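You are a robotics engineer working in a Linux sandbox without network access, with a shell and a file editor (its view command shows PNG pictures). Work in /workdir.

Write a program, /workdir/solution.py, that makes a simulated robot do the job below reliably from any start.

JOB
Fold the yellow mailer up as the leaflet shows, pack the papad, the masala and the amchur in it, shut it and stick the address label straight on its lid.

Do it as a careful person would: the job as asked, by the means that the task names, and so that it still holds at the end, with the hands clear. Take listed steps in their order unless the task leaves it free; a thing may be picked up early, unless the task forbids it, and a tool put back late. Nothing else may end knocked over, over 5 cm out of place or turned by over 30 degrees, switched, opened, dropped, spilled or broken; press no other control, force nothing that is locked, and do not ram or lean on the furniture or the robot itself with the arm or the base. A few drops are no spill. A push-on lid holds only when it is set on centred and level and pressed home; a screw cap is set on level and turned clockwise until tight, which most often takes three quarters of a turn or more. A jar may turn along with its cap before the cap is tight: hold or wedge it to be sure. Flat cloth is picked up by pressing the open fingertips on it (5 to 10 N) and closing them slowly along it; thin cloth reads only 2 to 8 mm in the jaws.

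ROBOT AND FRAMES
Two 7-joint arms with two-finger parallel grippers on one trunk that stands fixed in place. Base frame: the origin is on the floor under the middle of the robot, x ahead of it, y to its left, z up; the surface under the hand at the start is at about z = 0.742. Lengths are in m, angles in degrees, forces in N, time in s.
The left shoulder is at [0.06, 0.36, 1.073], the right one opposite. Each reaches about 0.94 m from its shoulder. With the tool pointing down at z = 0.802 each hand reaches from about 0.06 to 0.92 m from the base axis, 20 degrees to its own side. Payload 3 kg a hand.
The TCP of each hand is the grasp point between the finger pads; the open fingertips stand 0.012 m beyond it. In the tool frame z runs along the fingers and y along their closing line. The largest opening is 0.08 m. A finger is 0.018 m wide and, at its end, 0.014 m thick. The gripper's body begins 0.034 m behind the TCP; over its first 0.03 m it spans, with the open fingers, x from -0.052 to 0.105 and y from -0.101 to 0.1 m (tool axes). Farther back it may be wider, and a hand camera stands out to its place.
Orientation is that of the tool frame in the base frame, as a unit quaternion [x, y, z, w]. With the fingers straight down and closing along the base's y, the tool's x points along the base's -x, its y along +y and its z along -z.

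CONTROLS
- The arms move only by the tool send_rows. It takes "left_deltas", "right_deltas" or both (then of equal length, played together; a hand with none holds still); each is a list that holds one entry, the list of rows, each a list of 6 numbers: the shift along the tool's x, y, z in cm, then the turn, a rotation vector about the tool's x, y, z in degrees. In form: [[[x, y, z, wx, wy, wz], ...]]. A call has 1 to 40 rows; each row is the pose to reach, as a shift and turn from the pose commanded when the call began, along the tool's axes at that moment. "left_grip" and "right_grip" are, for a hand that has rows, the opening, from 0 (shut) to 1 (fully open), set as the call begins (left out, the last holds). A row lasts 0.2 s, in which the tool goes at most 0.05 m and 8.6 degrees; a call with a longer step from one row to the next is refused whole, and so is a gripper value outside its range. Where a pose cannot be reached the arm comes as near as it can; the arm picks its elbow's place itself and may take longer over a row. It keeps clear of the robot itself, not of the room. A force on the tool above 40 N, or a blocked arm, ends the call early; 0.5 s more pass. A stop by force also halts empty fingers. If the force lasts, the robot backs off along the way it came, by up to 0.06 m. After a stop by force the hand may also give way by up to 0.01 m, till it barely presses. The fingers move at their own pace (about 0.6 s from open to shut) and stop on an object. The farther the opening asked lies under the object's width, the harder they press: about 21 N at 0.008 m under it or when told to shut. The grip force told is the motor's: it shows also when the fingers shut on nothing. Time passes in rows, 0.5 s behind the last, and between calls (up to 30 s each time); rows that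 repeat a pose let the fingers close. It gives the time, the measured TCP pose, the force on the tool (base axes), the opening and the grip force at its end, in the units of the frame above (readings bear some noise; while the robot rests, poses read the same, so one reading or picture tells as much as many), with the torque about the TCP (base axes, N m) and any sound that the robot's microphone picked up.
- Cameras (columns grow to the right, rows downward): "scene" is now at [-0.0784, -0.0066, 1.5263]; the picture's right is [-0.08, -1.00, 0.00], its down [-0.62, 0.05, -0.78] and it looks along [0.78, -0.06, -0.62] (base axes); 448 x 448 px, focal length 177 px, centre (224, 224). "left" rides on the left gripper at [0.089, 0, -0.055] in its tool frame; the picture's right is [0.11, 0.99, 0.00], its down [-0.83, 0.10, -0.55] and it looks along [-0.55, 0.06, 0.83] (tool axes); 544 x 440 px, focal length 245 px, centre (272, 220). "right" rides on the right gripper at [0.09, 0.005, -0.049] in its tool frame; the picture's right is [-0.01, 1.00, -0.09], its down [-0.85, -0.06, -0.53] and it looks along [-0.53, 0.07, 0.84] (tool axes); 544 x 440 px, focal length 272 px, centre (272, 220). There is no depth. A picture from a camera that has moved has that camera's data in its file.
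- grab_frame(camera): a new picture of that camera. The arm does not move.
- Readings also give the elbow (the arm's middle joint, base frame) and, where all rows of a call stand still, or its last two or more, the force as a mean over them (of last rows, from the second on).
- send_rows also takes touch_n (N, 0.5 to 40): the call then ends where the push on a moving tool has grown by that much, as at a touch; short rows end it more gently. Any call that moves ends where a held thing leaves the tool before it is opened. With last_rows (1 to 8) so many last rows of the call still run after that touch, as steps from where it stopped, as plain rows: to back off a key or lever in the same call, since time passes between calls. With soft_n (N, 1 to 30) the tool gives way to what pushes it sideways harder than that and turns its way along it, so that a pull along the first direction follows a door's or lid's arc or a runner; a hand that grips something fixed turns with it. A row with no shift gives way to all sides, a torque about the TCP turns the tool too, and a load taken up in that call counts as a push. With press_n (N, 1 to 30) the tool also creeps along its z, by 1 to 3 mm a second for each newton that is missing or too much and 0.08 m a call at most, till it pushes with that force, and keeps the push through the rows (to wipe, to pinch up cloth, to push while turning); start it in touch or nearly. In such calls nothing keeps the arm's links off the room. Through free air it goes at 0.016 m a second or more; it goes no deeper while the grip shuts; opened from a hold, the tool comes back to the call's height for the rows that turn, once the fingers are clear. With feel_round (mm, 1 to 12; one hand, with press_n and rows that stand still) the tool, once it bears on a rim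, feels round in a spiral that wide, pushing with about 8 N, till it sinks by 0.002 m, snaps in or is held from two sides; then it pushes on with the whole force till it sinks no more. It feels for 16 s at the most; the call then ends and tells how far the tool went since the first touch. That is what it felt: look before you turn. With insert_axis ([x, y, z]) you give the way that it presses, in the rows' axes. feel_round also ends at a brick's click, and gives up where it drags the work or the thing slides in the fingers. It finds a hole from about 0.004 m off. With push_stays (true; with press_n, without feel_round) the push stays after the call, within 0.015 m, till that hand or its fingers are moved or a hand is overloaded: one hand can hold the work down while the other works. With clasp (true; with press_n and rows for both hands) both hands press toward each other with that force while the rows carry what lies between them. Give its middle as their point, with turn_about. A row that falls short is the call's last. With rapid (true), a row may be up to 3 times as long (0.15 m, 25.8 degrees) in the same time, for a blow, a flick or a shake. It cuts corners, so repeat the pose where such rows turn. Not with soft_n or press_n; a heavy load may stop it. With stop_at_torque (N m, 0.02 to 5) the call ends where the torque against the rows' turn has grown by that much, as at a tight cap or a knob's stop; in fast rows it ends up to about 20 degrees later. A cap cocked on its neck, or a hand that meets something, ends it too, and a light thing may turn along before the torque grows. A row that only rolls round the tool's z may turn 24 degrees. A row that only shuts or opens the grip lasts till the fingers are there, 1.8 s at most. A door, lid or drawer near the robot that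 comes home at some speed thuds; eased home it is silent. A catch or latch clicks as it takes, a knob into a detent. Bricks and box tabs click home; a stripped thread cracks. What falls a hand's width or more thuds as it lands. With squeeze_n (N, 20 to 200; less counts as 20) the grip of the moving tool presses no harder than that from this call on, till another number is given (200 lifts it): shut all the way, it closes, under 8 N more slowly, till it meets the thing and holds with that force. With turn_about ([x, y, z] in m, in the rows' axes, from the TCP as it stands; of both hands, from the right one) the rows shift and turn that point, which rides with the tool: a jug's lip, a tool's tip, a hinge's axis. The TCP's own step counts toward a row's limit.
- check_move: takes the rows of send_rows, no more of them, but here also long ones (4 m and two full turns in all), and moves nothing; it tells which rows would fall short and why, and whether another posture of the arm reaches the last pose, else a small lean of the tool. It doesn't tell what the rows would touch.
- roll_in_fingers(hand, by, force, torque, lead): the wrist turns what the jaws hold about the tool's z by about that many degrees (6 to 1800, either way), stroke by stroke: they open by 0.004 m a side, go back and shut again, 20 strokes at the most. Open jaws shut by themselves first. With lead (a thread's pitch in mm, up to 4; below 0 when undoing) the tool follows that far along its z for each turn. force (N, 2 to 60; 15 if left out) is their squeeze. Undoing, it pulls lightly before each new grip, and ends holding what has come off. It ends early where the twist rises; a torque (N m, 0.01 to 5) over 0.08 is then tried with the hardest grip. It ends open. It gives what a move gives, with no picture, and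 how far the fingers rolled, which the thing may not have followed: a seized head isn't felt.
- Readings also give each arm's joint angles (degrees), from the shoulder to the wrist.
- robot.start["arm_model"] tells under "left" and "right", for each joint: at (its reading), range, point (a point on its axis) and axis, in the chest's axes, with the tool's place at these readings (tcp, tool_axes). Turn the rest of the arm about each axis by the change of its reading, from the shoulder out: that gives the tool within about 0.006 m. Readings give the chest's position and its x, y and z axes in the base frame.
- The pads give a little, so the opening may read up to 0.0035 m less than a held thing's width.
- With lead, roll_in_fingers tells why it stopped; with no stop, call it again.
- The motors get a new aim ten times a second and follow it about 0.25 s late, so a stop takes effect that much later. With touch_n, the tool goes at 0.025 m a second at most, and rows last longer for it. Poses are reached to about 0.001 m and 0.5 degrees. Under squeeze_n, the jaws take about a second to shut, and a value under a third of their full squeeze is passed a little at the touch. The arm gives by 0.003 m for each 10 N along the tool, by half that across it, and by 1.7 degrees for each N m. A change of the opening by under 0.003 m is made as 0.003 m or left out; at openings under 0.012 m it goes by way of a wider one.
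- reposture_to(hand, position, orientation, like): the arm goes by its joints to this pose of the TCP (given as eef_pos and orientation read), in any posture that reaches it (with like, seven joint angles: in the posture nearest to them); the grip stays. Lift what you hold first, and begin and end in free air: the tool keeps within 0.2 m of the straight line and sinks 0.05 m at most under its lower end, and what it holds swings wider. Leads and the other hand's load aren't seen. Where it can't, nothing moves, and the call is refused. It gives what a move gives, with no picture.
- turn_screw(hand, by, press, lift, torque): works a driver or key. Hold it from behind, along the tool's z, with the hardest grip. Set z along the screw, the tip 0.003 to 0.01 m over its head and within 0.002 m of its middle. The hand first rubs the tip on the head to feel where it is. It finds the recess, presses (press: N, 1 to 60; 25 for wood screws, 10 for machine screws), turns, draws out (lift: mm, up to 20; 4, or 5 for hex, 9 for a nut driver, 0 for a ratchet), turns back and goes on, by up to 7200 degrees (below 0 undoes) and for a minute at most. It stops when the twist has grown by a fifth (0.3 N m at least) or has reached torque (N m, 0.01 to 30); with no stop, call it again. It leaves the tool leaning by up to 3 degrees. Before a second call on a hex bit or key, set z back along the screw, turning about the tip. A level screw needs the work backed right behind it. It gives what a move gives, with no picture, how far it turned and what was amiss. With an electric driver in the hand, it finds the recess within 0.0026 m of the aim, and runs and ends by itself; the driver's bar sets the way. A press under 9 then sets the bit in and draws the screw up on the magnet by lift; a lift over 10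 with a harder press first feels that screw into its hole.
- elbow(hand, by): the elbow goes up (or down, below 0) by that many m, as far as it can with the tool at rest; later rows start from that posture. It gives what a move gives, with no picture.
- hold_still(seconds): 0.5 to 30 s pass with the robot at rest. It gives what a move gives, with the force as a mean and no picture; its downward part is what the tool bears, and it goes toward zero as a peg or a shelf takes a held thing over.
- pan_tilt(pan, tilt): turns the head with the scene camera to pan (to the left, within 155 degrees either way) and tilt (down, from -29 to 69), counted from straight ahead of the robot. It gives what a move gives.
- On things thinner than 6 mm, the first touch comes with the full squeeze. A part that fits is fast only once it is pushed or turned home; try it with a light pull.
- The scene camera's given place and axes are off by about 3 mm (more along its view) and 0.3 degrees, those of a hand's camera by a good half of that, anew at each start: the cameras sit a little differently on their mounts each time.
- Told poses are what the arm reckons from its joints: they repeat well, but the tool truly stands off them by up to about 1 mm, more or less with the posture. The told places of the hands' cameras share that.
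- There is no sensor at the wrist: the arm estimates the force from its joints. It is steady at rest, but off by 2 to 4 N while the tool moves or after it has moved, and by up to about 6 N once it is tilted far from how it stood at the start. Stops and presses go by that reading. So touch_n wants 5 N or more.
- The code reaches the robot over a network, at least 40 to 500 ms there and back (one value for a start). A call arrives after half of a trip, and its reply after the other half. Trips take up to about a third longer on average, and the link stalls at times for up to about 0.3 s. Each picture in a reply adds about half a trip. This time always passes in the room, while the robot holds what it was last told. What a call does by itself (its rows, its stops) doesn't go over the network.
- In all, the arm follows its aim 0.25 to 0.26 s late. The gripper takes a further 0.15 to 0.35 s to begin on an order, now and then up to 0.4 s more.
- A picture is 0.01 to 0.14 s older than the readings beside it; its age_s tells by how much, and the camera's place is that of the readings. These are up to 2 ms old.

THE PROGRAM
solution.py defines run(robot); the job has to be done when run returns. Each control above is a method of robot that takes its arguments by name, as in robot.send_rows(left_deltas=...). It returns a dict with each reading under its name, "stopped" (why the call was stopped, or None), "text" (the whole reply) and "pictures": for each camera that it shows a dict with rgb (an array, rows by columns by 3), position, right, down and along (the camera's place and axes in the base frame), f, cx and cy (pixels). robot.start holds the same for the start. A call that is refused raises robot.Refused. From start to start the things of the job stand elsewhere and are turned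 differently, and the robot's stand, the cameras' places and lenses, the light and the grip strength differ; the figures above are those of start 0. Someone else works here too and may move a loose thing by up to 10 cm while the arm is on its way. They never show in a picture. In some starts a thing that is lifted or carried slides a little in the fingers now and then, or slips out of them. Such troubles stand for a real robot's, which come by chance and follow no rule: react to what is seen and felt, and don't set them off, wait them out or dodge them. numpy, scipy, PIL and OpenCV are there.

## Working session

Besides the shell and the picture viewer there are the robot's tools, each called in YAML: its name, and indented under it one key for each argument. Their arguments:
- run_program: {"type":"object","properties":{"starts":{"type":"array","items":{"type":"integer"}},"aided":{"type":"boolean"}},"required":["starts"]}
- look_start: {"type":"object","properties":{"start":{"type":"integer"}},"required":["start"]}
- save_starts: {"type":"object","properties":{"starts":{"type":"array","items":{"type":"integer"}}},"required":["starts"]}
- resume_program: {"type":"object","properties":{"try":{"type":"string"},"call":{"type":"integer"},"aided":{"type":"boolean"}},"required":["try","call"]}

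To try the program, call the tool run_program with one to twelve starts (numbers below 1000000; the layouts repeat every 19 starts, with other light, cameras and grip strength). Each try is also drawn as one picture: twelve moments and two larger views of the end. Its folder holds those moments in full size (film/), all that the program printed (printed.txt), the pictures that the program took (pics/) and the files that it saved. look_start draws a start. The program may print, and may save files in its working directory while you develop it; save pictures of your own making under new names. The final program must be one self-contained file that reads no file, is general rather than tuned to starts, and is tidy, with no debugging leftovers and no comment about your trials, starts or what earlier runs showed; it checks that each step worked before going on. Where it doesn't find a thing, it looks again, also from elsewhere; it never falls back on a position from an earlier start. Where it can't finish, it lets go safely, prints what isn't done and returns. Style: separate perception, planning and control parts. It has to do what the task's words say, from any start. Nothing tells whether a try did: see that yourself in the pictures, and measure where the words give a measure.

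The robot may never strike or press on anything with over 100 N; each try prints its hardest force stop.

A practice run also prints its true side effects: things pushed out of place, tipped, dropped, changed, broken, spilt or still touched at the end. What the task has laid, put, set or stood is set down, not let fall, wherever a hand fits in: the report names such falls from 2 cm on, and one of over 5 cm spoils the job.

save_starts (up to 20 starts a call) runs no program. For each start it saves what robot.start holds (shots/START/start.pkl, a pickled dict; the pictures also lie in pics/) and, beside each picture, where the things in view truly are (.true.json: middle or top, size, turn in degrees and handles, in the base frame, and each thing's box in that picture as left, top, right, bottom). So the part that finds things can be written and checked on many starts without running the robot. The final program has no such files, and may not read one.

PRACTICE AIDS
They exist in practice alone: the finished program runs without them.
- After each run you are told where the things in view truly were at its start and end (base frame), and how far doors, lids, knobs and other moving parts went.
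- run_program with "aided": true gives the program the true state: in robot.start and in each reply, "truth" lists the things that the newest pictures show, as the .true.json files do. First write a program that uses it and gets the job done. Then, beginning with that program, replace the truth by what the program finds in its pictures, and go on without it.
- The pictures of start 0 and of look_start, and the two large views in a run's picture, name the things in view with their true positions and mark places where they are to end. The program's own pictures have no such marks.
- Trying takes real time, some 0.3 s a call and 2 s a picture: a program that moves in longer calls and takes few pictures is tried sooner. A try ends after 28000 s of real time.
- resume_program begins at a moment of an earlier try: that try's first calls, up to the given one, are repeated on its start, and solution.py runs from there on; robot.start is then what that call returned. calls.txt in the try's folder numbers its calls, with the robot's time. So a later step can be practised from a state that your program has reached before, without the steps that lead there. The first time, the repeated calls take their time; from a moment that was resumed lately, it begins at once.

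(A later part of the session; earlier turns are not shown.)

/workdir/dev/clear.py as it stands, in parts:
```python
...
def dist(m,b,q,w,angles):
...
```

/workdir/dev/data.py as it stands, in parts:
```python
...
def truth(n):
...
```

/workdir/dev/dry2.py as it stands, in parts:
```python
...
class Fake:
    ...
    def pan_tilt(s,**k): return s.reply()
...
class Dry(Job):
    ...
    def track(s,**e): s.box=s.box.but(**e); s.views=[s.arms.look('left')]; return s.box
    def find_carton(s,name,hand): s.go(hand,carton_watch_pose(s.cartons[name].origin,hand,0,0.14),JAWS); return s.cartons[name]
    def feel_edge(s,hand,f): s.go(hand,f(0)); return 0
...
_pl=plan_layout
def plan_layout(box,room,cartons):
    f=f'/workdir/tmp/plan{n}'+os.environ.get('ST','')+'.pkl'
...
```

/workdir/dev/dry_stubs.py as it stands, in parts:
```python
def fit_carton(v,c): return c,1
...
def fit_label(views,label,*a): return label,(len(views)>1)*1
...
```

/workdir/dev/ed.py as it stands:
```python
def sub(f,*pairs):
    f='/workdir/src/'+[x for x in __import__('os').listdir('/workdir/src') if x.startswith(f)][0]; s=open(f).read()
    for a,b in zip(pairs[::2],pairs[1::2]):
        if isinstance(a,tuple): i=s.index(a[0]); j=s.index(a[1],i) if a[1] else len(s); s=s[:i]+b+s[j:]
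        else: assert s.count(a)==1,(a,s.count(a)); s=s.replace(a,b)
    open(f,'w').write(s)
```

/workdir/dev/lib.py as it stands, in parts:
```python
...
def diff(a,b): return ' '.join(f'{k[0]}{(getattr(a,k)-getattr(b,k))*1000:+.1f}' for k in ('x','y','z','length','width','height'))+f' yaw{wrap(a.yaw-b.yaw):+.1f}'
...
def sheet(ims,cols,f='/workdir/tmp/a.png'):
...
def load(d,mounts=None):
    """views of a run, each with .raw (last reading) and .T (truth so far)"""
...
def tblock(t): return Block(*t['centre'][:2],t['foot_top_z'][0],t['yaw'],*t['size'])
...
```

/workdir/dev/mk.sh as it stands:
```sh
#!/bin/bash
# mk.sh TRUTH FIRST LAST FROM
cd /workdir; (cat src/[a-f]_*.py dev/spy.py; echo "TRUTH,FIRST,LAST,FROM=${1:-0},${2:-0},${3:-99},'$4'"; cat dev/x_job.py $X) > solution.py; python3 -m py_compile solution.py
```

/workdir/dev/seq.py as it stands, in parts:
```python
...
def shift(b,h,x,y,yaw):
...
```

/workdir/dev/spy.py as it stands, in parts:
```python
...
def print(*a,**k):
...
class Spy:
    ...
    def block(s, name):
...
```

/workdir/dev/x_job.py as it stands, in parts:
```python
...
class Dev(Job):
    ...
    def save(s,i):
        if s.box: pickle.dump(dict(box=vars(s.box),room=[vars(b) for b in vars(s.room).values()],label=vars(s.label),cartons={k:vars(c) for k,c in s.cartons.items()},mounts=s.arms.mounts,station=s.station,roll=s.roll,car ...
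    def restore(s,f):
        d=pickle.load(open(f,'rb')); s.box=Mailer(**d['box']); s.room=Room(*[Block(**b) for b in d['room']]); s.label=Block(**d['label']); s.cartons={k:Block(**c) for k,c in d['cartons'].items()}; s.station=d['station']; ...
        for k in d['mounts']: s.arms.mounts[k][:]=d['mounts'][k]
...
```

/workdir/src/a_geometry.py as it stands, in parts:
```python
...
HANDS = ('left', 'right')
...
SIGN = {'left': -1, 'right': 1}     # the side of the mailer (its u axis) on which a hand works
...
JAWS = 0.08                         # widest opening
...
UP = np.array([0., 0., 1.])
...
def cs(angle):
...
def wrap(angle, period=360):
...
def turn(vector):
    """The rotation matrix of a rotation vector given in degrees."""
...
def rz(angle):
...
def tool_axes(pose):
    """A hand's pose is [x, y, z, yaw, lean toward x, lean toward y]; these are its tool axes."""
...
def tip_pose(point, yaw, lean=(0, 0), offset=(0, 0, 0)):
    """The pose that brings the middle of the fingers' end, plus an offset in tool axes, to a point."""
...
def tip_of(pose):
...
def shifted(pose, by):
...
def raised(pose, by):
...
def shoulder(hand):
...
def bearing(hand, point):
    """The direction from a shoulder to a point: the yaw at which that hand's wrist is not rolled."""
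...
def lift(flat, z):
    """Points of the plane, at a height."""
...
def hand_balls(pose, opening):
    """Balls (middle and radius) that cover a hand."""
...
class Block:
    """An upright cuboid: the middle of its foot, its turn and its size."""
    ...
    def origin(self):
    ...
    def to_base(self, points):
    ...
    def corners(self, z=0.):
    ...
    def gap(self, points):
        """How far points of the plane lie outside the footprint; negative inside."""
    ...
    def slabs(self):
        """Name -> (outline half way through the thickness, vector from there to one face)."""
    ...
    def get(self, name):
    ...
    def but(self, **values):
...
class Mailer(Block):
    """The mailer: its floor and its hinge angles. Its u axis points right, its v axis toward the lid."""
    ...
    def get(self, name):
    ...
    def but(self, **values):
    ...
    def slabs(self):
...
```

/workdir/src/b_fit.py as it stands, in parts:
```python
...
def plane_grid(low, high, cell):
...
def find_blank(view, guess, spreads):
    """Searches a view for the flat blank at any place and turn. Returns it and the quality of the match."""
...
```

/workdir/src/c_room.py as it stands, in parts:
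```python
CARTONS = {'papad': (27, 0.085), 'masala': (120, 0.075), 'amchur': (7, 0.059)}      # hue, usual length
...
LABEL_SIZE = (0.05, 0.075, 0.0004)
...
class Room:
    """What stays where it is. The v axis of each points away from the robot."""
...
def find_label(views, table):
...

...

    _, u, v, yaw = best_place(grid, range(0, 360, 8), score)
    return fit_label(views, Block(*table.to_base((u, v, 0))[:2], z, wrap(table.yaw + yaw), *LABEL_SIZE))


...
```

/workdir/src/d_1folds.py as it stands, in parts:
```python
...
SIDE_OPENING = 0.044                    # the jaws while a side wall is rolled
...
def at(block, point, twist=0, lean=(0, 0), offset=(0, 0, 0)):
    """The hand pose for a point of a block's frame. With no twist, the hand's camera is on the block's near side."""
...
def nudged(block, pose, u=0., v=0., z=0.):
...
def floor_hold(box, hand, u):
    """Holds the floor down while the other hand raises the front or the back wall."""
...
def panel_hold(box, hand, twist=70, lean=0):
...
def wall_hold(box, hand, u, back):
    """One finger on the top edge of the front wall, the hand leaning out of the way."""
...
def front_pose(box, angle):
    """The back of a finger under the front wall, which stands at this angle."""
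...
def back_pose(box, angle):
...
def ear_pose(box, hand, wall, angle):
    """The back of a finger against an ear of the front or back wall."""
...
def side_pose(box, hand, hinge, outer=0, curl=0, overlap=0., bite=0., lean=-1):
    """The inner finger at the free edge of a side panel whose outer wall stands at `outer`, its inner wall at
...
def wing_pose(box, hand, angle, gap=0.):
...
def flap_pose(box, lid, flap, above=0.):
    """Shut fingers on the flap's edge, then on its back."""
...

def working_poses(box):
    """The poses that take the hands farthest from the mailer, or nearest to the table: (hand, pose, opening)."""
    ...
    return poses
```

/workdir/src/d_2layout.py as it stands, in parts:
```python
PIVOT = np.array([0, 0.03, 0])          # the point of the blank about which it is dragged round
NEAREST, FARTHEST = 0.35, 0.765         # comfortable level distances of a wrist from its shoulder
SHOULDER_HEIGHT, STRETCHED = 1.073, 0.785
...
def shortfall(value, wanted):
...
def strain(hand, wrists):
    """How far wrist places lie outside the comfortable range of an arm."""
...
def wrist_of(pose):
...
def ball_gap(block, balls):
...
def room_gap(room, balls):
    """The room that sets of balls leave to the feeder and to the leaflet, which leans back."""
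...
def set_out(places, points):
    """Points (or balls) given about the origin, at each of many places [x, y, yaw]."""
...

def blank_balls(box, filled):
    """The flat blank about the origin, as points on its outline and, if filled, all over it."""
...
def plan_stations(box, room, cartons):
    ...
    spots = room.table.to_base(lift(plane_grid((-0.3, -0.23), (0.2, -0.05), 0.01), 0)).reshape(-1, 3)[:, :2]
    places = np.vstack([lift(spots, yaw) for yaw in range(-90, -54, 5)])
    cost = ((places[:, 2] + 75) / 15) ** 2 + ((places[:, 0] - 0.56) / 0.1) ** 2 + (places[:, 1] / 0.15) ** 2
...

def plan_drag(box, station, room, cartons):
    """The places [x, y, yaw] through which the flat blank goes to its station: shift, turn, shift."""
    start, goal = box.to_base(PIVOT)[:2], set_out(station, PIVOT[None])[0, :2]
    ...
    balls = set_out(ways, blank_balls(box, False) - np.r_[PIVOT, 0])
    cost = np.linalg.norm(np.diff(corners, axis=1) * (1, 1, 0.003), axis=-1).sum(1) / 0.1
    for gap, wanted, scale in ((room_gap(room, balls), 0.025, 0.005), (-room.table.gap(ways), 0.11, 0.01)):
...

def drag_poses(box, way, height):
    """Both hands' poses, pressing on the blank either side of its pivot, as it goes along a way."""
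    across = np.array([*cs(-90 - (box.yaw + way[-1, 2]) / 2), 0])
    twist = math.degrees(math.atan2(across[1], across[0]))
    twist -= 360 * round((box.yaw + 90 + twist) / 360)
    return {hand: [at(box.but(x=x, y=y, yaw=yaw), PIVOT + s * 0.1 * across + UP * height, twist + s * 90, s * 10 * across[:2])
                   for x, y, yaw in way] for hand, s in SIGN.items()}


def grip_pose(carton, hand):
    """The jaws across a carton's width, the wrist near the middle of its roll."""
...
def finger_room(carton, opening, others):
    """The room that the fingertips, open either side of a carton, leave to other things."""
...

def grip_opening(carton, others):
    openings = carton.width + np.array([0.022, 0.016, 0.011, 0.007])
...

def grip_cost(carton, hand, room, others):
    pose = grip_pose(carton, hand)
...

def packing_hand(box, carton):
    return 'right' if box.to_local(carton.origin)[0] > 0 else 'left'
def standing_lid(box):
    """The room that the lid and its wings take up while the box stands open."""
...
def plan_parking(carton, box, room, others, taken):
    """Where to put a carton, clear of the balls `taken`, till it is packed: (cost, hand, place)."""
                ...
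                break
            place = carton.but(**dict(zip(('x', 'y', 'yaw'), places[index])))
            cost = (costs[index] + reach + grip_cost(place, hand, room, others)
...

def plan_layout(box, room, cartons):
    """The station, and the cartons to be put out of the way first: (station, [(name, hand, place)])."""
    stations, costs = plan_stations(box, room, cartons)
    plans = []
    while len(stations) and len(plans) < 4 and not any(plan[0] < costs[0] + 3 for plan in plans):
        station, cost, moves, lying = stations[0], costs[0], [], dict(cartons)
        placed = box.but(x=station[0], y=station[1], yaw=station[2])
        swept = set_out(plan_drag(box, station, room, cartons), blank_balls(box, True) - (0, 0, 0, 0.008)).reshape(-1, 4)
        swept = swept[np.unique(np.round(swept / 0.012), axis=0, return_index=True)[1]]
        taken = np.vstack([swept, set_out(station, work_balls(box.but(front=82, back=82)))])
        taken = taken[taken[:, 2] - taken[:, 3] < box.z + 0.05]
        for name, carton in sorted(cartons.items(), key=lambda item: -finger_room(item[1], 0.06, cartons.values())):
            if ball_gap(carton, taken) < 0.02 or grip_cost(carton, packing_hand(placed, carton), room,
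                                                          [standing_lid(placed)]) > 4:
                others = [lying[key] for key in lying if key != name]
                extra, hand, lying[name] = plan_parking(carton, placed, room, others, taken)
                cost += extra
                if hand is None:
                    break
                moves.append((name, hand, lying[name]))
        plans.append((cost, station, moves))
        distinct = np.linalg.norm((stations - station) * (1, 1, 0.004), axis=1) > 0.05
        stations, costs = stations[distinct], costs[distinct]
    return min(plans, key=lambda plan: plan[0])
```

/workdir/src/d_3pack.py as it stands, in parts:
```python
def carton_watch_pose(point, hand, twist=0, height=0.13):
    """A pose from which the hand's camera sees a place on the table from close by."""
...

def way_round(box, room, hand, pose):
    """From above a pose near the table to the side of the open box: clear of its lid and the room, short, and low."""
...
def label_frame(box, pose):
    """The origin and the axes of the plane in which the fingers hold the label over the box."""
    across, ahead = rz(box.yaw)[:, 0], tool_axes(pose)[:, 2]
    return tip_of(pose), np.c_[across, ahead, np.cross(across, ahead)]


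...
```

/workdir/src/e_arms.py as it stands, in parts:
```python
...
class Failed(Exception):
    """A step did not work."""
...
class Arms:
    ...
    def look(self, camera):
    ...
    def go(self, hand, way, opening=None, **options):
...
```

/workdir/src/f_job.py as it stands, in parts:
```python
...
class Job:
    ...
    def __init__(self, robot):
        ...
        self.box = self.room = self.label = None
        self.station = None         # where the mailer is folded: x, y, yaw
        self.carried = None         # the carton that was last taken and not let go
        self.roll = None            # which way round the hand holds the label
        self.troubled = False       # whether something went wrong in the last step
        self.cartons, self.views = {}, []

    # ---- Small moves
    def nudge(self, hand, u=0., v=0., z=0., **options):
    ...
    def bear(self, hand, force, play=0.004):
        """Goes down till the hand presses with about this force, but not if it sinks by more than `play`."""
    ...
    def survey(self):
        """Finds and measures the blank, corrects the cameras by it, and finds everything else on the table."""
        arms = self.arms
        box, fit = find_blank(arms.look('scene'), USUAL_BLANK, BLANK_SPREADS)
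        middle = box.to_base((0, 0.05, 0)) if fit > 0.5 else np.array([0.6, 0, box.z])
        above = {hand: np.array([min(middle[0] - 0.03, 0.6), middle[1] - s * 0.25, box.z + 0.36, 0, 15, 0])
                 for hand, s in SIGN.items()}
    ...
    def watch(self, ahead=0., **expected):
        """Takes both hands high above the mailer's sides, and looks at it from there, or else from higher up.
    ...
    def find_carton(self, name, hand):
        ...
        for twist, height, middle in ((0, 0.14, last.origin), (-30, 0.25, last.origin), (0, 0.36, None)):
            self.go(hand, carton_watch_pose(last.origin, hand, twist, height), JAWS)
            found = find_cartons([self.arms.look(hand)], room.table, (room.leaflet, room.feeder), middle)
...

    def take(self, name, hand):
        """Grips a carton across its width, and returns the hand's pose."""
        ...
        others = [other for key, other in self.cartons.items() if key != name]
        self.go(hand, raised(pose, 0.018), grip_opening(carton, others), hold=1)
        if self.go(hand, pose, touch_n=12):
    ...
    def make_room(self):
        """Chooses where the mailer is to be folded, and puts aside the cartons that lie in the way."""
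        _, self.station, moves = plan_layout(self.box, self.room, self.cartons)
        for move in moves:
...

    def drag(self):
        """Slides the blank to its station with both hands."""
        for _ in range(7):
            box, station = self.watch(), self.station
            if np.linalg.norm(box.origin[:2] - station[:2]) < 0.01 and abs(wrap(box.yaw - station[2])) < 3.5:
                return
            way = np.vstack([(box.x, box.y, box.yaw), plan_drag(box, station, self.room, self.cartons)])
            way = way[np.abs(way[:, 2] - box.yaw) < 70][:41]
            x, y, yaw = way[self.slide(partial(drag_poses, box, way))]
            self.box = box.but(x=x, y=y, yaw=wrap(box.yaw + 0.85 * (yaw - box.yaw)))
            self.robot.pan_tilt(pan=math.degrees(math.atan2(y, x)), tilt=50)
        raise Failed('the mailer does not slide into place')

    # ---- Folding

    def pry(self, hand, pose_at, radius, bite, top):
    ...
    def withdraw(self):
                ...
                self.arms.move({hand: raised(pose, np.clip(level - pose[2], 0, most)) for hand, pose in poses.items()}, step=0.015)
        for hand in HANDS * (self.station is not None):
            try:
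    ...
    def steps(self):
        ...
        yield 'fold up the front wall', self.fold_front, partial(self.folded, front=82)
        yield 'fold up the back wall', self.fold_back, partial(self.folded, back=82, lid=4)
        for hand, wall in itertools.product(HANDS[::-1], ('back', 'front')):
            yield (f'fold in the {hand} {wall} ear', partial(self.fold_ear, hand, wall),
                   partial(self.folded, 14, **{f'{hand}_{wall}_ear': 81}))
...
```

```bash
cd /workdir && cat > tmp/e.py <<'E'
exec(open('dev/ed.py').read())
sub('c_', """    return fit_label(views, Block(*table.to_base((u, v, 0))[:2], z, wrap(table.yaw + yaw), *LABEL_SIZE))
""", """    guesses = [Block(*table.to_base((u, v, 0))[:2], z, wrap(table.yaw + yaw + more), *LABEL_SIZE) for more in range(-30, 31, 10)]
    return max((fit_label(views, guess, (8, 5, 3, 2, 1.3, 1)) for guess in guesses), key=lambda fit: fit[1])
""")
sub('d_1', ('def working_poses(box):', None), '''def stands(box):
    """The work has two stages: on the flat blank, and once its front and back walls stand."""
    return box.get('back') > 60


def working_poses(box):
    """The poses of this stage that take the hands farthest from the mailer, or lowest: (hand, pose, opening)."""
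    if not stands(box):
        return [('left', floor_hold(box, 'left', 0), JAWS), ('right', panel_hold(box, 'right', 90, 10), JAWS),
                ('left', nudged(box, back_pose(box, 2), v=0.02), 0),
                *(('right', front_pose(box, angle), JAWS) for angle in (5, 145)),
                *(('left', back_pose(box, angle), 0) for angle in (20, 35, 150))]
    poses = [('right', panel_hold(box, 'right'), JAWS), ('right', flap_pose(box, 2, 0), 0)]
    for hand, s in SIGN.items():
        poses += [(hand, pose, JAWS) for pose in (
            wall_hold(box, hand, 0.07, 18), nudged(box, wing_pose(box, hand, 0, 0.012), u=s * 0.035),
            ear_pose(box, hand, 'back', 20), ear_pose(box, hand, 'back', 140),
            *(nudged(box, ear_pose(box, hand, wall, angle), u=s * out)
              for wall in ('front', 'back') for angle, out in ((-12, 0.045), (66, 0.07))))]
        poses += [(hand, side_pose(box, hand, box.length / 2, *values), SIDE_OPENING)
                  for values in ((0, 0, 0, -0.007), (0, 56, 0.004, 0, 14))]
    return poses
''')
sub('d_2', ('def blank_balls(box, filled):', 'def plan_drag('), '''def placed(block, place):
    return block.but(x=place[0], y=place[1], yaw=place[2])


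def blank_balls(box, filled):
    """The mailer about the origin, as points on its outline and, if filled, all over it."""
    outlines = [outline for outline, _ in placed(box, (0, 0, 0)).slabs().values()]
    points = np.vstack([np.linspace(outline, np.roll(outline, 1, 0), 4, endpoint=False).reshape(-1, 3) for outline in outlines])
    points = points[np.argsort(-np.linalg.norm((points - PIVOT)[:, :2], axis=1))]
    points = points[np.unique(np.round(points / 0.025), axis=0, return_index=True)[1]]
    if filled:
        return lift(np.vstack([points] + [outline.mean(0) for outline in outlines]), 0)
    return lift(points[np.linalg.norm((points - PIVOT)[:, :2], axis=1) > 0.135], 0)


def work_balls(box):
    """What the mailer and the working hands take up about the origin."""
    balls = [hand_balls(pose, opening) for _, pose, opening in working_poses(placed(box, (0, 0, 0)))]
    return np.vstack(balls + [blank_balls(box, True)])


def station_costs(box, room, cartons, places):
    """How hard the present stage of the work is at each of many places [x, y, yaw] of the mailer."""
    box = placed(box, (0, 0, 0))
    cost = (((places[:, 2] + 75) / 15) ** 2 + ((places[:, 0] - 0.56) / 0.1) ** 2 + (places[:, 1] / 0.15) ** 2) / 2
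    for hand in HANDS:
        wrists = np.array([wrist_of(pose) for worker, pose, _ in working_poses(box) if worker == hand])
        cost += (strain(hand, set_out(places, wrists)).max(1) / 0.015) ** 2
    pressed = [tip_of(panel_hold(box, 'right')) + (0, v, 0) for v in (-0.04, 0.04)] + [(-box.length / 2 - 0.07, 0, 0)]
    cost += (shortfall(-room.table.gap(set_out(places, np.vstack([box.corners(), pressed]))).max(1), 0.035) / 0.01) ** 2
    taken = work_balls(box)
    for some in np.array_split(np.flatnonzero(cost < cost.min() + 100), 10):
        balls = set_out(places[some], taken)
        cost[some] += (shortfall(room_gap(room, balls), 0.03) / 0.008) ** 2
        cost[some] += sum(0.6 * (ball_gap(carton, balls) < 0.02) for carton in cartons.values())
    return cost


def plan_stations(stages, room, cartons):
    """Pairs of places of the mailer for the two stages, the best first. Where there is room, both are the same."""
    spots = room.table.to_base(lift(plane_grid((-0.3, -0.23), (0.2, 0.02), 0.01), 0)).reshape(-1, 3)[:, :2]
    places = np.vstack([lift(spots, yaw) for yaw in range(-100, -54, 5)])
    first, second = (station_costs(box, room, cartons, places) for box in stages)
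    good = np.argsort(second)[:300]
    onward = second[good] + 4 + cdist(places * PLACE_SCALE, places[good] * PLACE_SCALE) / 0.05
    moved = np.where(onward.min(1) < second, good[onward.argmin(1)], np.arange(len(places)))
    cost = first + np.minimum(onward.min(1), second)
    return np.stack([places, places[moved]], 1)[np.argsort(cost)], np.sort(cost)


''',
'''"""The places [x, y, yaw] through which the flat blank goes to its station: shift, turn, shift."""''',
'''"""The places [x, y, yaw] through which the mailer goes to a station: shift, turn, shift."""''',
'np.diff(corners, axis=1) * (1, 1, 0.003)', 'np.diff(corners, axis=1) * PLACE_SCALE',
'NEAREST, FARTHEST =', '''PLACE_SCALE = (1, 1, 0.003)             # makes the parts of a place [x, y, yaw] comparable
NEAREST, FARTHEST =''',
('def drag_poses(', 'def grip_pose('), '''def drag_poses(box, way, height):
    """Both hands' poses as the mailer goes along a way: they press either side of its pivot, or on its side panels."""
    twist = -90 - (box.yaw + way[-1, 2]) / 2
    middle, span, twist = (0, box.length / 2 + box.height + 0.03, 0) if stands(box) else (PIVOT, 0.1, twist)
    across = np.array([*cs(twist), 0])
    return {hand: [at(placed(box, place), middle + s * span * across + UP * height, twist + s * 90, s * 10 * across[:2])
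                   for place in way] for hand, s in SIGN.items()}


''',
"carton.but(**dict(zip(('x', 'y', 'yaw'), places[index])))", "placed(carton, places[index])",
('def plan_layout(', None), '''def plan_layout(box, room, cartons):
    """The two stations, and the cartons to be put out of the way first: (cost, stations, [(name, hand, place)])."""
    standing = box.but(front=82, back=82)
    pairs, costs = plan_stations((box, standing), room, cartons)
    plans = []
    while len(pairs) and len(plans) < 4 and not any(plan[0] < costs[0] + 3 for plan in plans):
        stations, cost, moves, lying, taken = pairs[0], costs[0], [], dict(cartons), []
        for stage, station in zip((box, placed(standing, stations[0])), stations):
            swept = set_out(plan_drag(stage, station, room, cartons), blank_balls(stage, True) - (0, 0, 0, 0.008)).reshape(-1, 4)
            taken += [swept[np.unique(np.round(swept / 0.012), axis=0, return_index=True)[1]], set_out(station, work_balls(stage))]
        taken, last = np.vstack(taken), placed(standing, stations[1])
        taken = taken[taken[:, 2] - taken[:, 3] < box.z + 0.05]
        for name, carton in sorted(cartons.items(), key=lambda item: -finger_room(item[1], 0.06, cartons.values())):
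            if ball_gap(carton, taken) < 0.02 or grip_cost(carton, packing_hand(last, carton), room, [standing_lid(last)]) > 4:
                extra, hand, lying[name] = plan_parking(carton, last, room, [lying[key] for key in lying if key != name], taken)
                cost += extra
                if hand is None:
                    break
                moves.append((name, hand, lying[name]))
        plans.append((cost, stations, moves))
        distinct = np.linalg.norm((pairs[:, 0] - stations[0]) * PLACE_SCALE, axis=1) > 0.05
        pairs, costs = pairs[distinct], costs[distinct]
    return min(plans, key=lambda plan: plan[0])
''')
E
python3 tmp/e.py && cat > tmp/st.py <<'E'
exec(open('/workdir/dev/lib.py').read())
np.set_printoptions(suppress=True)
ims=[]
for n in map(int,sys.argv[1:]):
    box=Mailer(**pickle.load(open('/workdir/tmp/cal.pkl','rb'))[n][0]); tb,lf,fd,label=[Block(**b) for b in pickle.load(open('/workdir/tmp/room.pkl','rb'))[n]]; room=Room(tb,lf,fd)
    cartons={k:tblock(truth(n)[k]) for k in CARTONS}; t=time.time()
    old=pickle.load(open(f'/workdir/tmp/oldplans/plan{n}.pkl','rb'))
    c,S,M=plan_layout(box,room,cartons); pickle.dump((c,S,[(a,b,vars(p)) for a,b,p in M]),open(f'/workdir/tmp/plan{n}.pkl','wb'))
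    o=[]
    im=np.full((440,520,3),255,'u1'); px=lambda p:np.int32(np.c_[260-p[...,1]*400,470-p[...,0]*400])
    for B in (tb,lf,fd,*cartons.values()): cv2.polylines(im,[px(B.corners())],1,(0,0,0))
    for _,_,B in M: cv2.polylines(im,[px(B.corners())],1,(0,0,255))
    for s,b,col in zip(S,(box,box.but(front=82,back=82)),((0,180,255),(0,160,0))):
        b=placed(b,s); W=working_poses(b)
        g=[room_gap(room,hand_balls(p,o)) for _,p,o in W]; dist={h:[np.linalg.norm(wrist_of(p)[:2]-shoulder(h)) for w,p,_ in W if w==h] for h in HANDS}
        o+=['| g',round(min(g)*1000),round(room_gap(room,set_out(s,blank_balls(b,True)))*1000),*[f'{min(d):.2f}-{max(d):.2f}' for h,d in dist.items()],'e',round(-tb.gap(b.corners()).max()*1000)]
        for ou,_ in b.slabs().values(): cv2.polylines(im,[px(ou)],1,col)
        for i in np.argsort(g)[:2]:
            for q in hand_balls(*W[i][1:])[:12]: cv2.circle(im,tuple(px(q[None])[0].tolist()),int(q[3]*400),(255,0,0))
    print(n,f'old {old[0]:.0f}',old[1].round(2),len(old[2]),f'new {c:.0f}',S[0].round(2),S[1].round(2) if (S[0]!=S[1]).any() else '',len(M),*o,f'{time.time()-t:.0f}s')
    ims.append(im)
sheet(ims[:3],3)
E
mkdir -p tmp/oldplans && mv tmp/plan*.pkl tmp/oldplans/ ; export OMP_NUM_THREADS=1; (python3 tmp/st.py 0 1 2 3 5 6 7 8 9 > tmp/o1.txt &  python3 tmp/st.py 10 11 12 14 15 16 17 18 > tmp/o2.txt; wait); cat tmp/o1.txt tmp/o2.txt; python3 tmp/st.py 4 13
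```

```text
0 old 7 [  0.59  -0.01 -75.  ] 3 new 6 [  0.59  -0.1  -65.  ]  3 | g 94 68 0.53-0.75 0.43-0.63 e 34 | g 31 148 0.44-0.57 0.51-0.74 e 34 20s
1 old 2 [  0.51  -0.03 -85.  ] 1 new 3 [  0.51  -0.03 -85.  ]  1 | g 40 59 0.48-0.73 0.39-0.48 e 32 | g 31 154 0.38-0.50 0.38-0.59 e 32 10s
2 old 2 [  0.49  -0.05 -85.  ] 1 new 2 [  0.54  -0.05 -75.  ]  2 | g 59 30 0.49-0.71 0.41-0.55 e 87 | g 31 151 0.39-0.50 0.44-0.63 e 87 9s
3 old 3 [  0.51   0.05 -85.  ] 1 new 2 [  0.51   0.05 -85.  ]  1 | g 26 66 0.45-0.69 0.45-0.51 e 36 | g 28 178 0.34-0.49 0.41-0.64 e 36 9s
5 old 6 [  0.53  -0.   -75.  ] 3 new 5 [  0.53  -0.   -70.  ]  3 | g 105 42 0.44-0.67 0.42-0.56 e 33 | g 53 151 0.34-0.46 0.46-0.66 e 33 10s
6 old 3 [  0.46  -0.06 -80.  ] 1 new 4 [  0.46  -0.06 -80.  ]  1 | g 27 51 0.43-0.66 0.33-0.45 e 57 | g 30 144 0.34-0.45 0.35-0.53 e 57 9s
7 old 3 [  0.53  -0.09 -65.  ] 1 new 4 [  0.52  -0.03 -70.  ]  2 | g 19 20 0.45-0.69 0.39-0.55 e 29 | g 74 212 0.36-0.48 0.43-0.64 e 29 11s
8 old 6 [  0.51   0.1  -90.  ] 3 new 5 [  0.5    0.12 -90.  ]  3 | g 25 65 0.45-0.68 0.51-0.52 e 35 | g 39 188 0.34-0.52 0.43-0.67 e 35 9s
9 old 21 [  0.53  -0.04 -65.  ] 3 new 9 [  0.52  -0.1  -75.  ]  3 | g 157 73 0.50-0.73 0.35-0.51 e 43 | g 74 165 0.41-0.53 0.40-0.61 e 43 23s
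10 old 4 [  0.49  -0.06 -75.  ] 2 new 4 [  0.49  -0.06 -75.  ]  2 | g 102 27 0.45-0.68 0.35-0.49 e 52 | g 41 154 0.36-0.47 0.38-0.58 e 52 10s
11 old 4 [  0.57  -0.14 -70.  ] 2 new 5 [  0.58  -0.06 -75.  ]  3 | g 155 42 0.53-0.76 0.43-0.58 e 35 | g 73 167 0.43-0.54 0.47-0.67 e 35 13s
12 old 3 [  0.47  -0.03 -85.  ] 1 new 2 [  0.47  -0.03 -85.  ]  1 | g 39 73 0.45-0.68 0.37-0.45 e 58 | g 30 155 0.34-0.46 0.35-0.56 e 58 9s
14 old 0 [  0.52  -0.04 -80.  ] 0 new 0 [  0.52  -0.04 -80.  ]  0 | g 40 38 0.47-0.71 0.39-0.51 e 46 | g 34 100 0.37-0.48 0.40-0.60 e 46 9s
15 old 12 [  0.45  -0.06 -70.  ] 3 new 13 [  0.47  -0.02 -65.  ] [  0.48  -0.04 -80.  ] 3 | g 98 32 0.39-0.60 0.37-0.52 e 61 | g 35 131 0.35-0.46 0.37-0.57 e 94 24s
16 old 3 [  0.58   0.07 -80.  ] 1 new 3 [  0.58   0.07 -80.  ]  1 | g 76 42 0.50-0.75 0.51-0.60 e 53 | g 25 151 0.39-0.54 0.50-0.71 e 53 9s
17 old 18 [  0.47  -0.07 -65.  ] 3 new 21 [  0.49  -0.06 -70.  ]  3 | g 113 31 0.43-0.65 0.35-0.51 e 53 | g 25 120 0.35-0.47 0.39-0.61 e 53 28s
18 old 4 [  0.56  -0.01 -75.  ] 2 new 4 [  0.55  -0.02 -75.  ]  2 | g 160 66 0.49-0.72 0.43-0.56 e 35 | g 70 170 0.39-0.50 0.45-0.64 e 35 10s
4 old 48 [  0.52   0.02 -65.  ] 2 new 11 [  0.45   0.06 -70.  ] [  0.57   0.1  -70.  ] 3 | g 30 36 0.34-0.59 0.40-0.52 e 43 | g 29 121 0.34-0.47 0.53-0.72 e 163 12s
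13 old 43 [  0.68   0.11 -75.  ] 2 new 33 [  0.7    0.04 -60.  ] [   0.68    0.12 -100.  ] 3 | g 28 55 0.58-0.80 0.61-0.78 e 25 | g 17 139 0.55-0.75 0.56-0.80 e 27 6s
```

View /workdir/tmp/a.png

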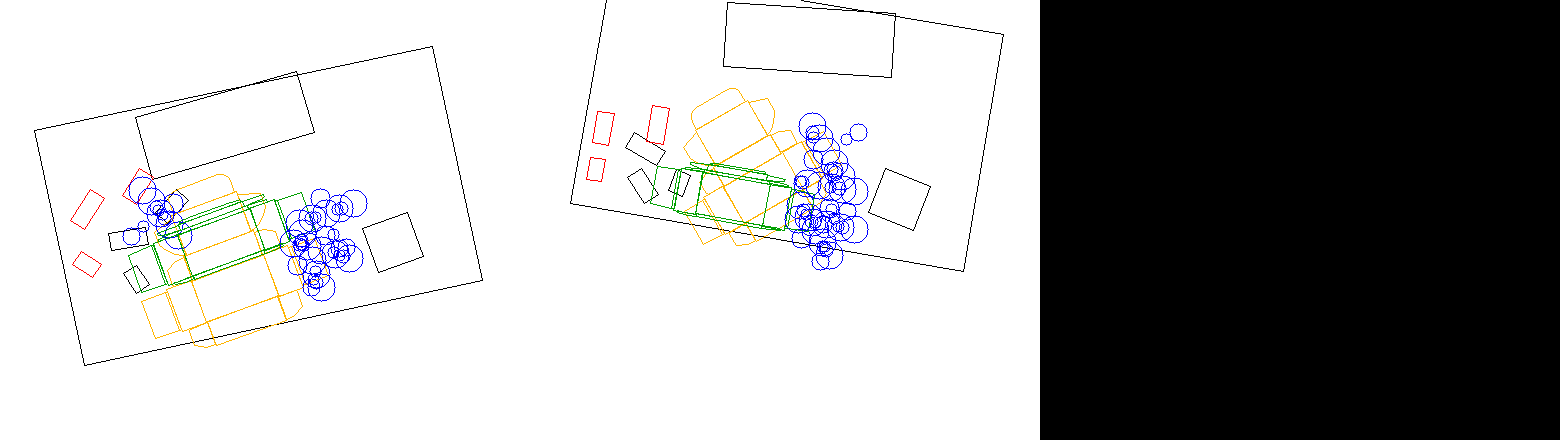

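```bash
cd /workdir && cat > tmp/e.py <<'E'
exec(open('dev/ed.py').read())
sub('d_2', 'range(-100, -54, 5)', 'range(-90, -54, 5)', 'second[good] + 4 +', 'second[good] + 6 +',
'def packing_hand(', '''def plan_clearing(carton, hand, room, others, tall):
    """Where the hand has no room to grip a carton: the pose for pressing on its top, and the shift that frees it."""
    def lack(shift, wanted):
        place = carton.but(x=carton.x + shift[0], y=carton.y + shift[1])
        fingers = finger_room(place, place.width + 0.008, others)
        return grip_cost(place, hand, room, tall) + (shortfall(fingers, wanted) / 0.002) ** 2

    def cost(shift):
        outline = np.linspace(carton.corners(), np.roll(carton.corners(), 1, 0), 6).reshape(-1, 3)
        swept = np.linspace(outline, outline + shift, 8)
        gaps = np.min([block.gap(swept) for block in (*others, *tall, room.feeder, room.leaflet)], (0, 2))
        nearer = shortfall(gaps.min(), min(gaps[0], 0.006)) + shortfall(-room.table.gap(swept[-1]).max(), 0.01)
        return lack(shift, 0.02) + (nearer / 0.001) ** 2 + np.linalg.norm(shift) / 0.04

    shift = min(lift(plane_grid((-0.105, -0.105), (0.11, 0.11), 0.015).reshape(-1, 2), 0), key=cost)
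    if lack(0 * shift, 0.006) < cost(shift) + 3:
        return None
    poses = [tip_pose(carton.origin + carton.height * UP, bearing(hand, carton.origin) + twist) for twist in (0, -35, 35, -70, 70)]
    return max(poses, key=lambda pose: min(hand_gap(pose, 0, room, tall), 0.02)), shift


def packing_hand(''',
('def grip_cost(', 'def plan_clearing('), '''def hand_gap(pose, opening, room, others):
    balls = hand_balls(pose, opening)
    return min([room_gap(room, balls)] + [ball_gap(other, balls) for other in others])


def grip_cost(carton, hand, room, others):
    pose = grip_pose(carton, hand)
    gap = hand_gap(pose, carton.width + 0.024, room, others)
    return (strain(hand, wrist_of(pose)) / 0.02) ** 2 + (shortfall(gap, 0.005) / 0.005) ** 2


''')
sub('d_3', '''    """The origin and the axes of the plane in which the fingers hold the label over the box."""
    across, ahead = rz(box.yaw)[:, 0], tool_axes(pose)[:, 2]
    return tip_of(pose), np.c_[across, ahead, np.cross(across, ahead)]
''', '''    """The origin and the axes of the plane in which the label droops from the fingers over the box."""
    across, ahead = rz(box.yaw)[:, 0], tool_axes(pose)[:, 2]
    return tip_of(pose), np.c_[across, ahead, np.cross(across, ahead)] @ turn((-4, 0, 0))
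''',
'def way_round(', '''def raised_clear(pose, room, tall):
    """A pose, raised till the open hand is clear of the room and of other tall things."""
    poses = [raised(pose, z) for z in np.arange(0, 0.17, 0.02)]
    return next((pose for pose in poses if hand_gap(pose, JAWS, room, tall) > 0.01), poses[-1])


def way_round(''')
sub('f_',
"""        self.station = None         # where the mailer is folded: x, y, yaw
""", """        self.stations = None        # where the mailer is in the two stages of the work: x, y, yaw
""",
"""        self.cartons, self.views = {}, []
""", """        self.cartons, self.views, self.surveys = {}, [], itertools.count()

    @property
    def station(self):
        return self.stations[int(stands(self.box))]

    @property
    def tall(self):
        \"\"\"The parts of the mailer that a hand near the table has to keep clear of.\"\"\"
        return [self.box, standing_lid(self.box)] if stands(self.box) else []
""",
"        arms = self.arms\n        box, fit = find_blank(", "        arms, aside = self.arms, 0.04 * next(self.surveys)\n        box, fit = find_blank(",
"np.array([min(middle[0] - 0.03, 0.6), middle[1] - s * 0.25, box.z + 0.36, 0, 15, 0])",
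"np.array([min(middle[0] - 0.03, 0.6) - aside, middle[1] - s * (0.25 + aside), box.z + 0.36, 0, 15, 0])",
"self.go(hand, carton_watch_pose(last.origin, hand, twist, height), JAWS)",
"self.go(hand, raised_clear(carton_watch_pose(last.origin, hand, twist, height), room, self.tall), JAWS)",
('    def take(self, name, hand):', '        self.go(hand, raised(pose, 0.018)'), '''    def others(self, name):
        return [carton for key, carton in self.cartons.items() if key != name]

    def free_carton(self, name, hand):
        """Finds a carton, and slides it away from whatever leaves no room to grip it."""
        carton = self.find_carton(name, hand)
        plan = plan_clearing(carton, hand, self.room, self.others(name), self.tall)
        if plan is None:
            return carton
        pose, shift = plan
        self.go(hand, [raised(pose, 0.1), raised(pose, 0.004)], 0.008)
        self.bear(hand, 10, 0.01)
        self.go(hand, shifted(self.arms.aim[hand], shift), step=0.01)
        self.nudge(hand, z=0.06)
        self.cartons[name] = carton.but(x=carton.x + shift[0], y=carton.y + shift[1])
        return self.find_carton(name, hand)

    def take(self, name, hand):
        """Grips a carton across its width, and returns the hand's pose."""
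        self.put_back()
        carton, views = self.free_carton(name, hand), []
        for height in (0.09, 0.03):
            self.go(hand, raised(grip_pose(carton, hand), height))
            views.append(self.arms.look(hand))
        carton, fit = fit_carton(views, carton)
        if fit < 0.5 or fit_carton(views[-1:], carton)[1] < 0.35:
            raise Failed(f'the {name} is no longer there')
        pose = grip_pose(carton, hand)
''',
'grip_opening(carton, others)', 'grip_opening(carton, self.others(name))',
'_, self.station, moves =', '_, self.stations, moves =',
('    def drag(self):', '    # ---- Folding'), '''    def drag(self):
        """Slides the mailer to its station with both hands."""
        for _ in range(7):
            box, station = self.watch(), self.station
            slack = 1.5 if stands(box) else 1
            if np.linalg.norm(box.origin[:2] - station[:2]) < 0.01 * slack and abs(wrap(box.yaw - station[2])) < 3.5 * slack:
                return
            way = np.vstack([(box.x, box.y, box.yaw), plan_drag(box, station, self.room, self.cartons)])
            way = way[np.abs(way[:, 2] - box.yaw) < 70][:41]
            x, y, yaw = way[self.slide(partial(drag_poses, box, way))]
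            self.box = box.but(x=x, y=y, yaw=wrap(box.yaw + 0.85 * (yaw - box.yaw)))
            self.robot.pan_tilt(pan=math.degrees(math.atan2(y, x)), tilt=50)
        raise Failed('the mailer does not slide into place')

''',
'self.station is not None', 'self.stations is not None',
"""partial(self.folded, back=82, lid=4)
""", """partial(self.folded, back=82, lid=4)
        yield 'slide the mailer to where its sides are free', self.drag
""")
E
python3 tmp/e.py && sed -i "s/station=s.station,/stations=s.stations,/; s/s.station=d\['station'\]/s.stations=d['stations'] if 'stations' in d else np.array([d['station']]*2) if d['station'] is not None else None/" dev/x_job.py && grep -n "twist" src_bak_072/d_2layout.py | head; sed -i "s/s.go(hand,carton_watch_pose(s.cartons\[name\].origin,hand,0,0.14),JAWS); return s.cartons\[name\]/p=carton_watch_pose(s.cartons[name].origin,hand,0,0.14); q=raised_clear(p,s.room,s.tall); s.go(hand,q,JAWS); (q[2]>p[2]) and print('raised',name,round(q[2]-p[2],2)); c=plan_clearing(s.cartons[name],hand,s.room,s.others(name),s.tall); c and print('clear',name,stands(s.box),c[1]); return s.cartons[name]/" dev/dry2.py; rm tmp/plan*.pkl; export OMP_NUM_THREADS=1; time (python3 dev/dry2.py 0 1 2 3 4 5 6 7 8 9 > tmp/o1.txt 2>&1 &  python3 dev/dry2.py 10 11 12 13 14 15 16 17 18 > tmp/o2.txt 2>&1; wait); cat tmp/o1.txt tmp/o2.txt
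```

```text
113:    twist = math.degrees(math.atan2(across[1], across[0]))
114:    twist -= 360 * round((box.yaw + 90 + twist) / 360)
115:    return {hand: [at(box.but(x=x, y=y, yaw=yaw), PIVOT + s * 0.1 * across + UP * height, twist + s * 90, s * 10 * across[:2])
159:    places = np.vstack([lift(spots[:, :2], room.table.yaw + twist) for twist in (-45, 0, 45, 90)])
0 [0.59, -0.1, -65.0] 
1 [0.51, -0.03, -85.0] 
2 [0.54, -0.05, -75.0] pack: l j3 0@10, l REACH -28@5
3 [0.51, 0.05, -85.0] ear: l j6 0@4, l REACH -12@4
4 [0.57, 0.1, -70.0] front: l j4 3@1 | back: l j4 3@2 | ear: l j6 0@4
5 [0.53, -0.0, -70.0] 
6 [0.46, -0.06, -80.0] front: r j4 3@2 | ear: l j6 1@4 | pack: l j7 0@6, l REACH -127@5
clear papad False [-0.03   0.015  0.   ]
7 [0.52, -0.03, -70.0] ear: arm 12@11
8 [0.5, 0.12, -90.0] ear: l j5 0@4
raised papad 0.12
9 [0.52, -0.1, -75.0] 
10 [0.49, -0.06, -75.0] ear: l j6 1@4
11 [0.58, -0.06, -75.0] 
12 [0.47, -0.03, -85.0] ear: l j6 2@4
13 [0.69, 0.12, -80.0] drag: r j2 0@9 | front: r j2 1@15 | back: r j2 0@15 | lay_label: arm 9@17
14 [0.52, -0.04, -80.0] 
15 [0.45, -0.07, -70.0] front: r j4 1@2 | ear: l REACH -348@4, l j7 0@4 | pack: l j7 1@6 | wing: l j7 0@3 | flap: l j7 2@1
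16 [0.58, 0.07, -80.0] ear: arm 12@11
raised papad 0.12
17 [0.49, -0.06, -70.0] ear: l j6 2@4 | pack: r room 4@5 | take_label: r j4 2@16, r room 5@18
18 [0.55, -0.02, -75.0] pack: r j3 0@10
real	4m32.480s
user	8m6.610s
sys	0m28.173s
```

```bash
cd /workdir && cat > tmp/cl.py <<'E'
exec(open('/workdir/dev/lib.py').read())
np.set_printoptions(suppress=True)
for n in range(19):
    box=Mailer(**pickle.load(open('/workdir/tmp/cal.pkl','rb'))[n][0]); tb,lf,fd,label=[Block(**b) for b in pickle.load(open('/workdir/tmp/room.pkl','rb'))[n]]; room=Room(tb,lf,fd)
    C={k:tblock(truth(n)[k]) for k in CARTONS}
    c,S,M=pickle.load(open(f'/workdir/tmp/plan{n}.pkl','rb')); o=[]
    for k,h,p in M:
        a=C[k]; oth=[C[j] for j in C if j!=k]; g=grip_pose(a,h)
        o.append(f'{k[0]}{h[0]} f{finger_room(a,a.width+.008,oth)*1000:.0f} s{strain(h,wrist_of(g))*1000:.0f} g{hand_gap(g,a.width+.024,room,[])*1000:.0f};'); C[k]=Block(**p)
    b=placed(box.but(front=89,back=88),S[1]); o.append('||')
    for k in CARTONS:
        a=C.pop(k); h=packing_hand(b,a); g=grip_pose(a,h)
        o.append(f'{k[0]}{h[0]} s{strain(h,wrist_of(g))*1000:.0f} g{hand_gap(g,a.width+.024,room,[b,standing_lid(b)])*1000:.0f};')
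    print(n,f'{c:.0f}',*o)
E
python3 tmp/cl.py
```

```text
0 6 ar f219 s0 g34; pl f47 s0 g305; ml f44 s0 g422; || pl s0 g39; ml s1 g111; ar s0 g25;
1 3 pl f71 s0 g239; || pl s0 g138; ml s0 g137; al s0 g113;
2 2 pl f222 s0 g75; ar f85 s0 g345; || pl s0 g84; ml s0 g176; al s3 g127;
3 2 al f42 s0 g172; || pl s0 g146; ml s0 g165; al s0 g82;
4 13 ml f71 s0 g37; al f49 s0 g231; pl f46 s0 g110; || pl s0 g80; ml s0 g14; al s0 g85;
5 5 al f120 s0 g111; ml f34 s0 g263; pl f71 s0 g338; || pl s0 g108; ml s0 g7; al s0 g103;
6 4 pr f129 s0 g301; || pl s0 g163; ml s0 g102; al s0 g204;
7 4 pl f178 s0 g-27; al f142 s0 g114; || pl s0 g21; ml s0 g123; al s0 g43;
8 5 pl f97 s0 g127; al f53 s0 g256; ml f66 s0 g148; || pl s0 g6; ml s0 g96; al s0 g148;
9 9 ar f189 s0 g50; ml f55 s0 g272; pl f94 s0 g396; || pl s0 g8; ml s1 g125; al s0 g38;
10 4 pl f39 s0 g157; ml f86 s0 g251; || pl s0 g107; ml s0 g70; al s0 g109;
11 5 ml f96 s8 g120; ar f91 s0 g73; pr f95 s0 g150; || pr s0 g68; ml s0 g26; ar s0 g30;
12 2 pl f92 s0 g234; || pl s0 g126; ml s0 g134; al s0 g268;
13 45 al f25 s0 g305; ml f18 s0 g309; pl f62 s0 g211; || pl s0 g22; ml s0 g102; al s0 g91;
14 0 || pl s0 g242; ml s0 g115; al s0 g213;
15 11 pl f147 s0 g350; ml f39 s0 g124; al f93 s0 g110; || pl s0 g72; ml s0 g89; al s0 g48;
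16 3 al f92 s0 g306; || pl s0 g121; ml s0 g60; al s0 g192;
17 21 ml f53 s0 g181; pl f41 s0 g75; al f22 s0 g171; || pl s0 g16; ml s0 g136; ar s0 g-1;
18 4 ml f117 s0 g356; al f39 s0 g339; || pl s0 g35; mr s0 g108; al s0 g120;
```

```bash
cd /workdir && dev/mk.sh 0 0 99
```

```text
(no output)
```

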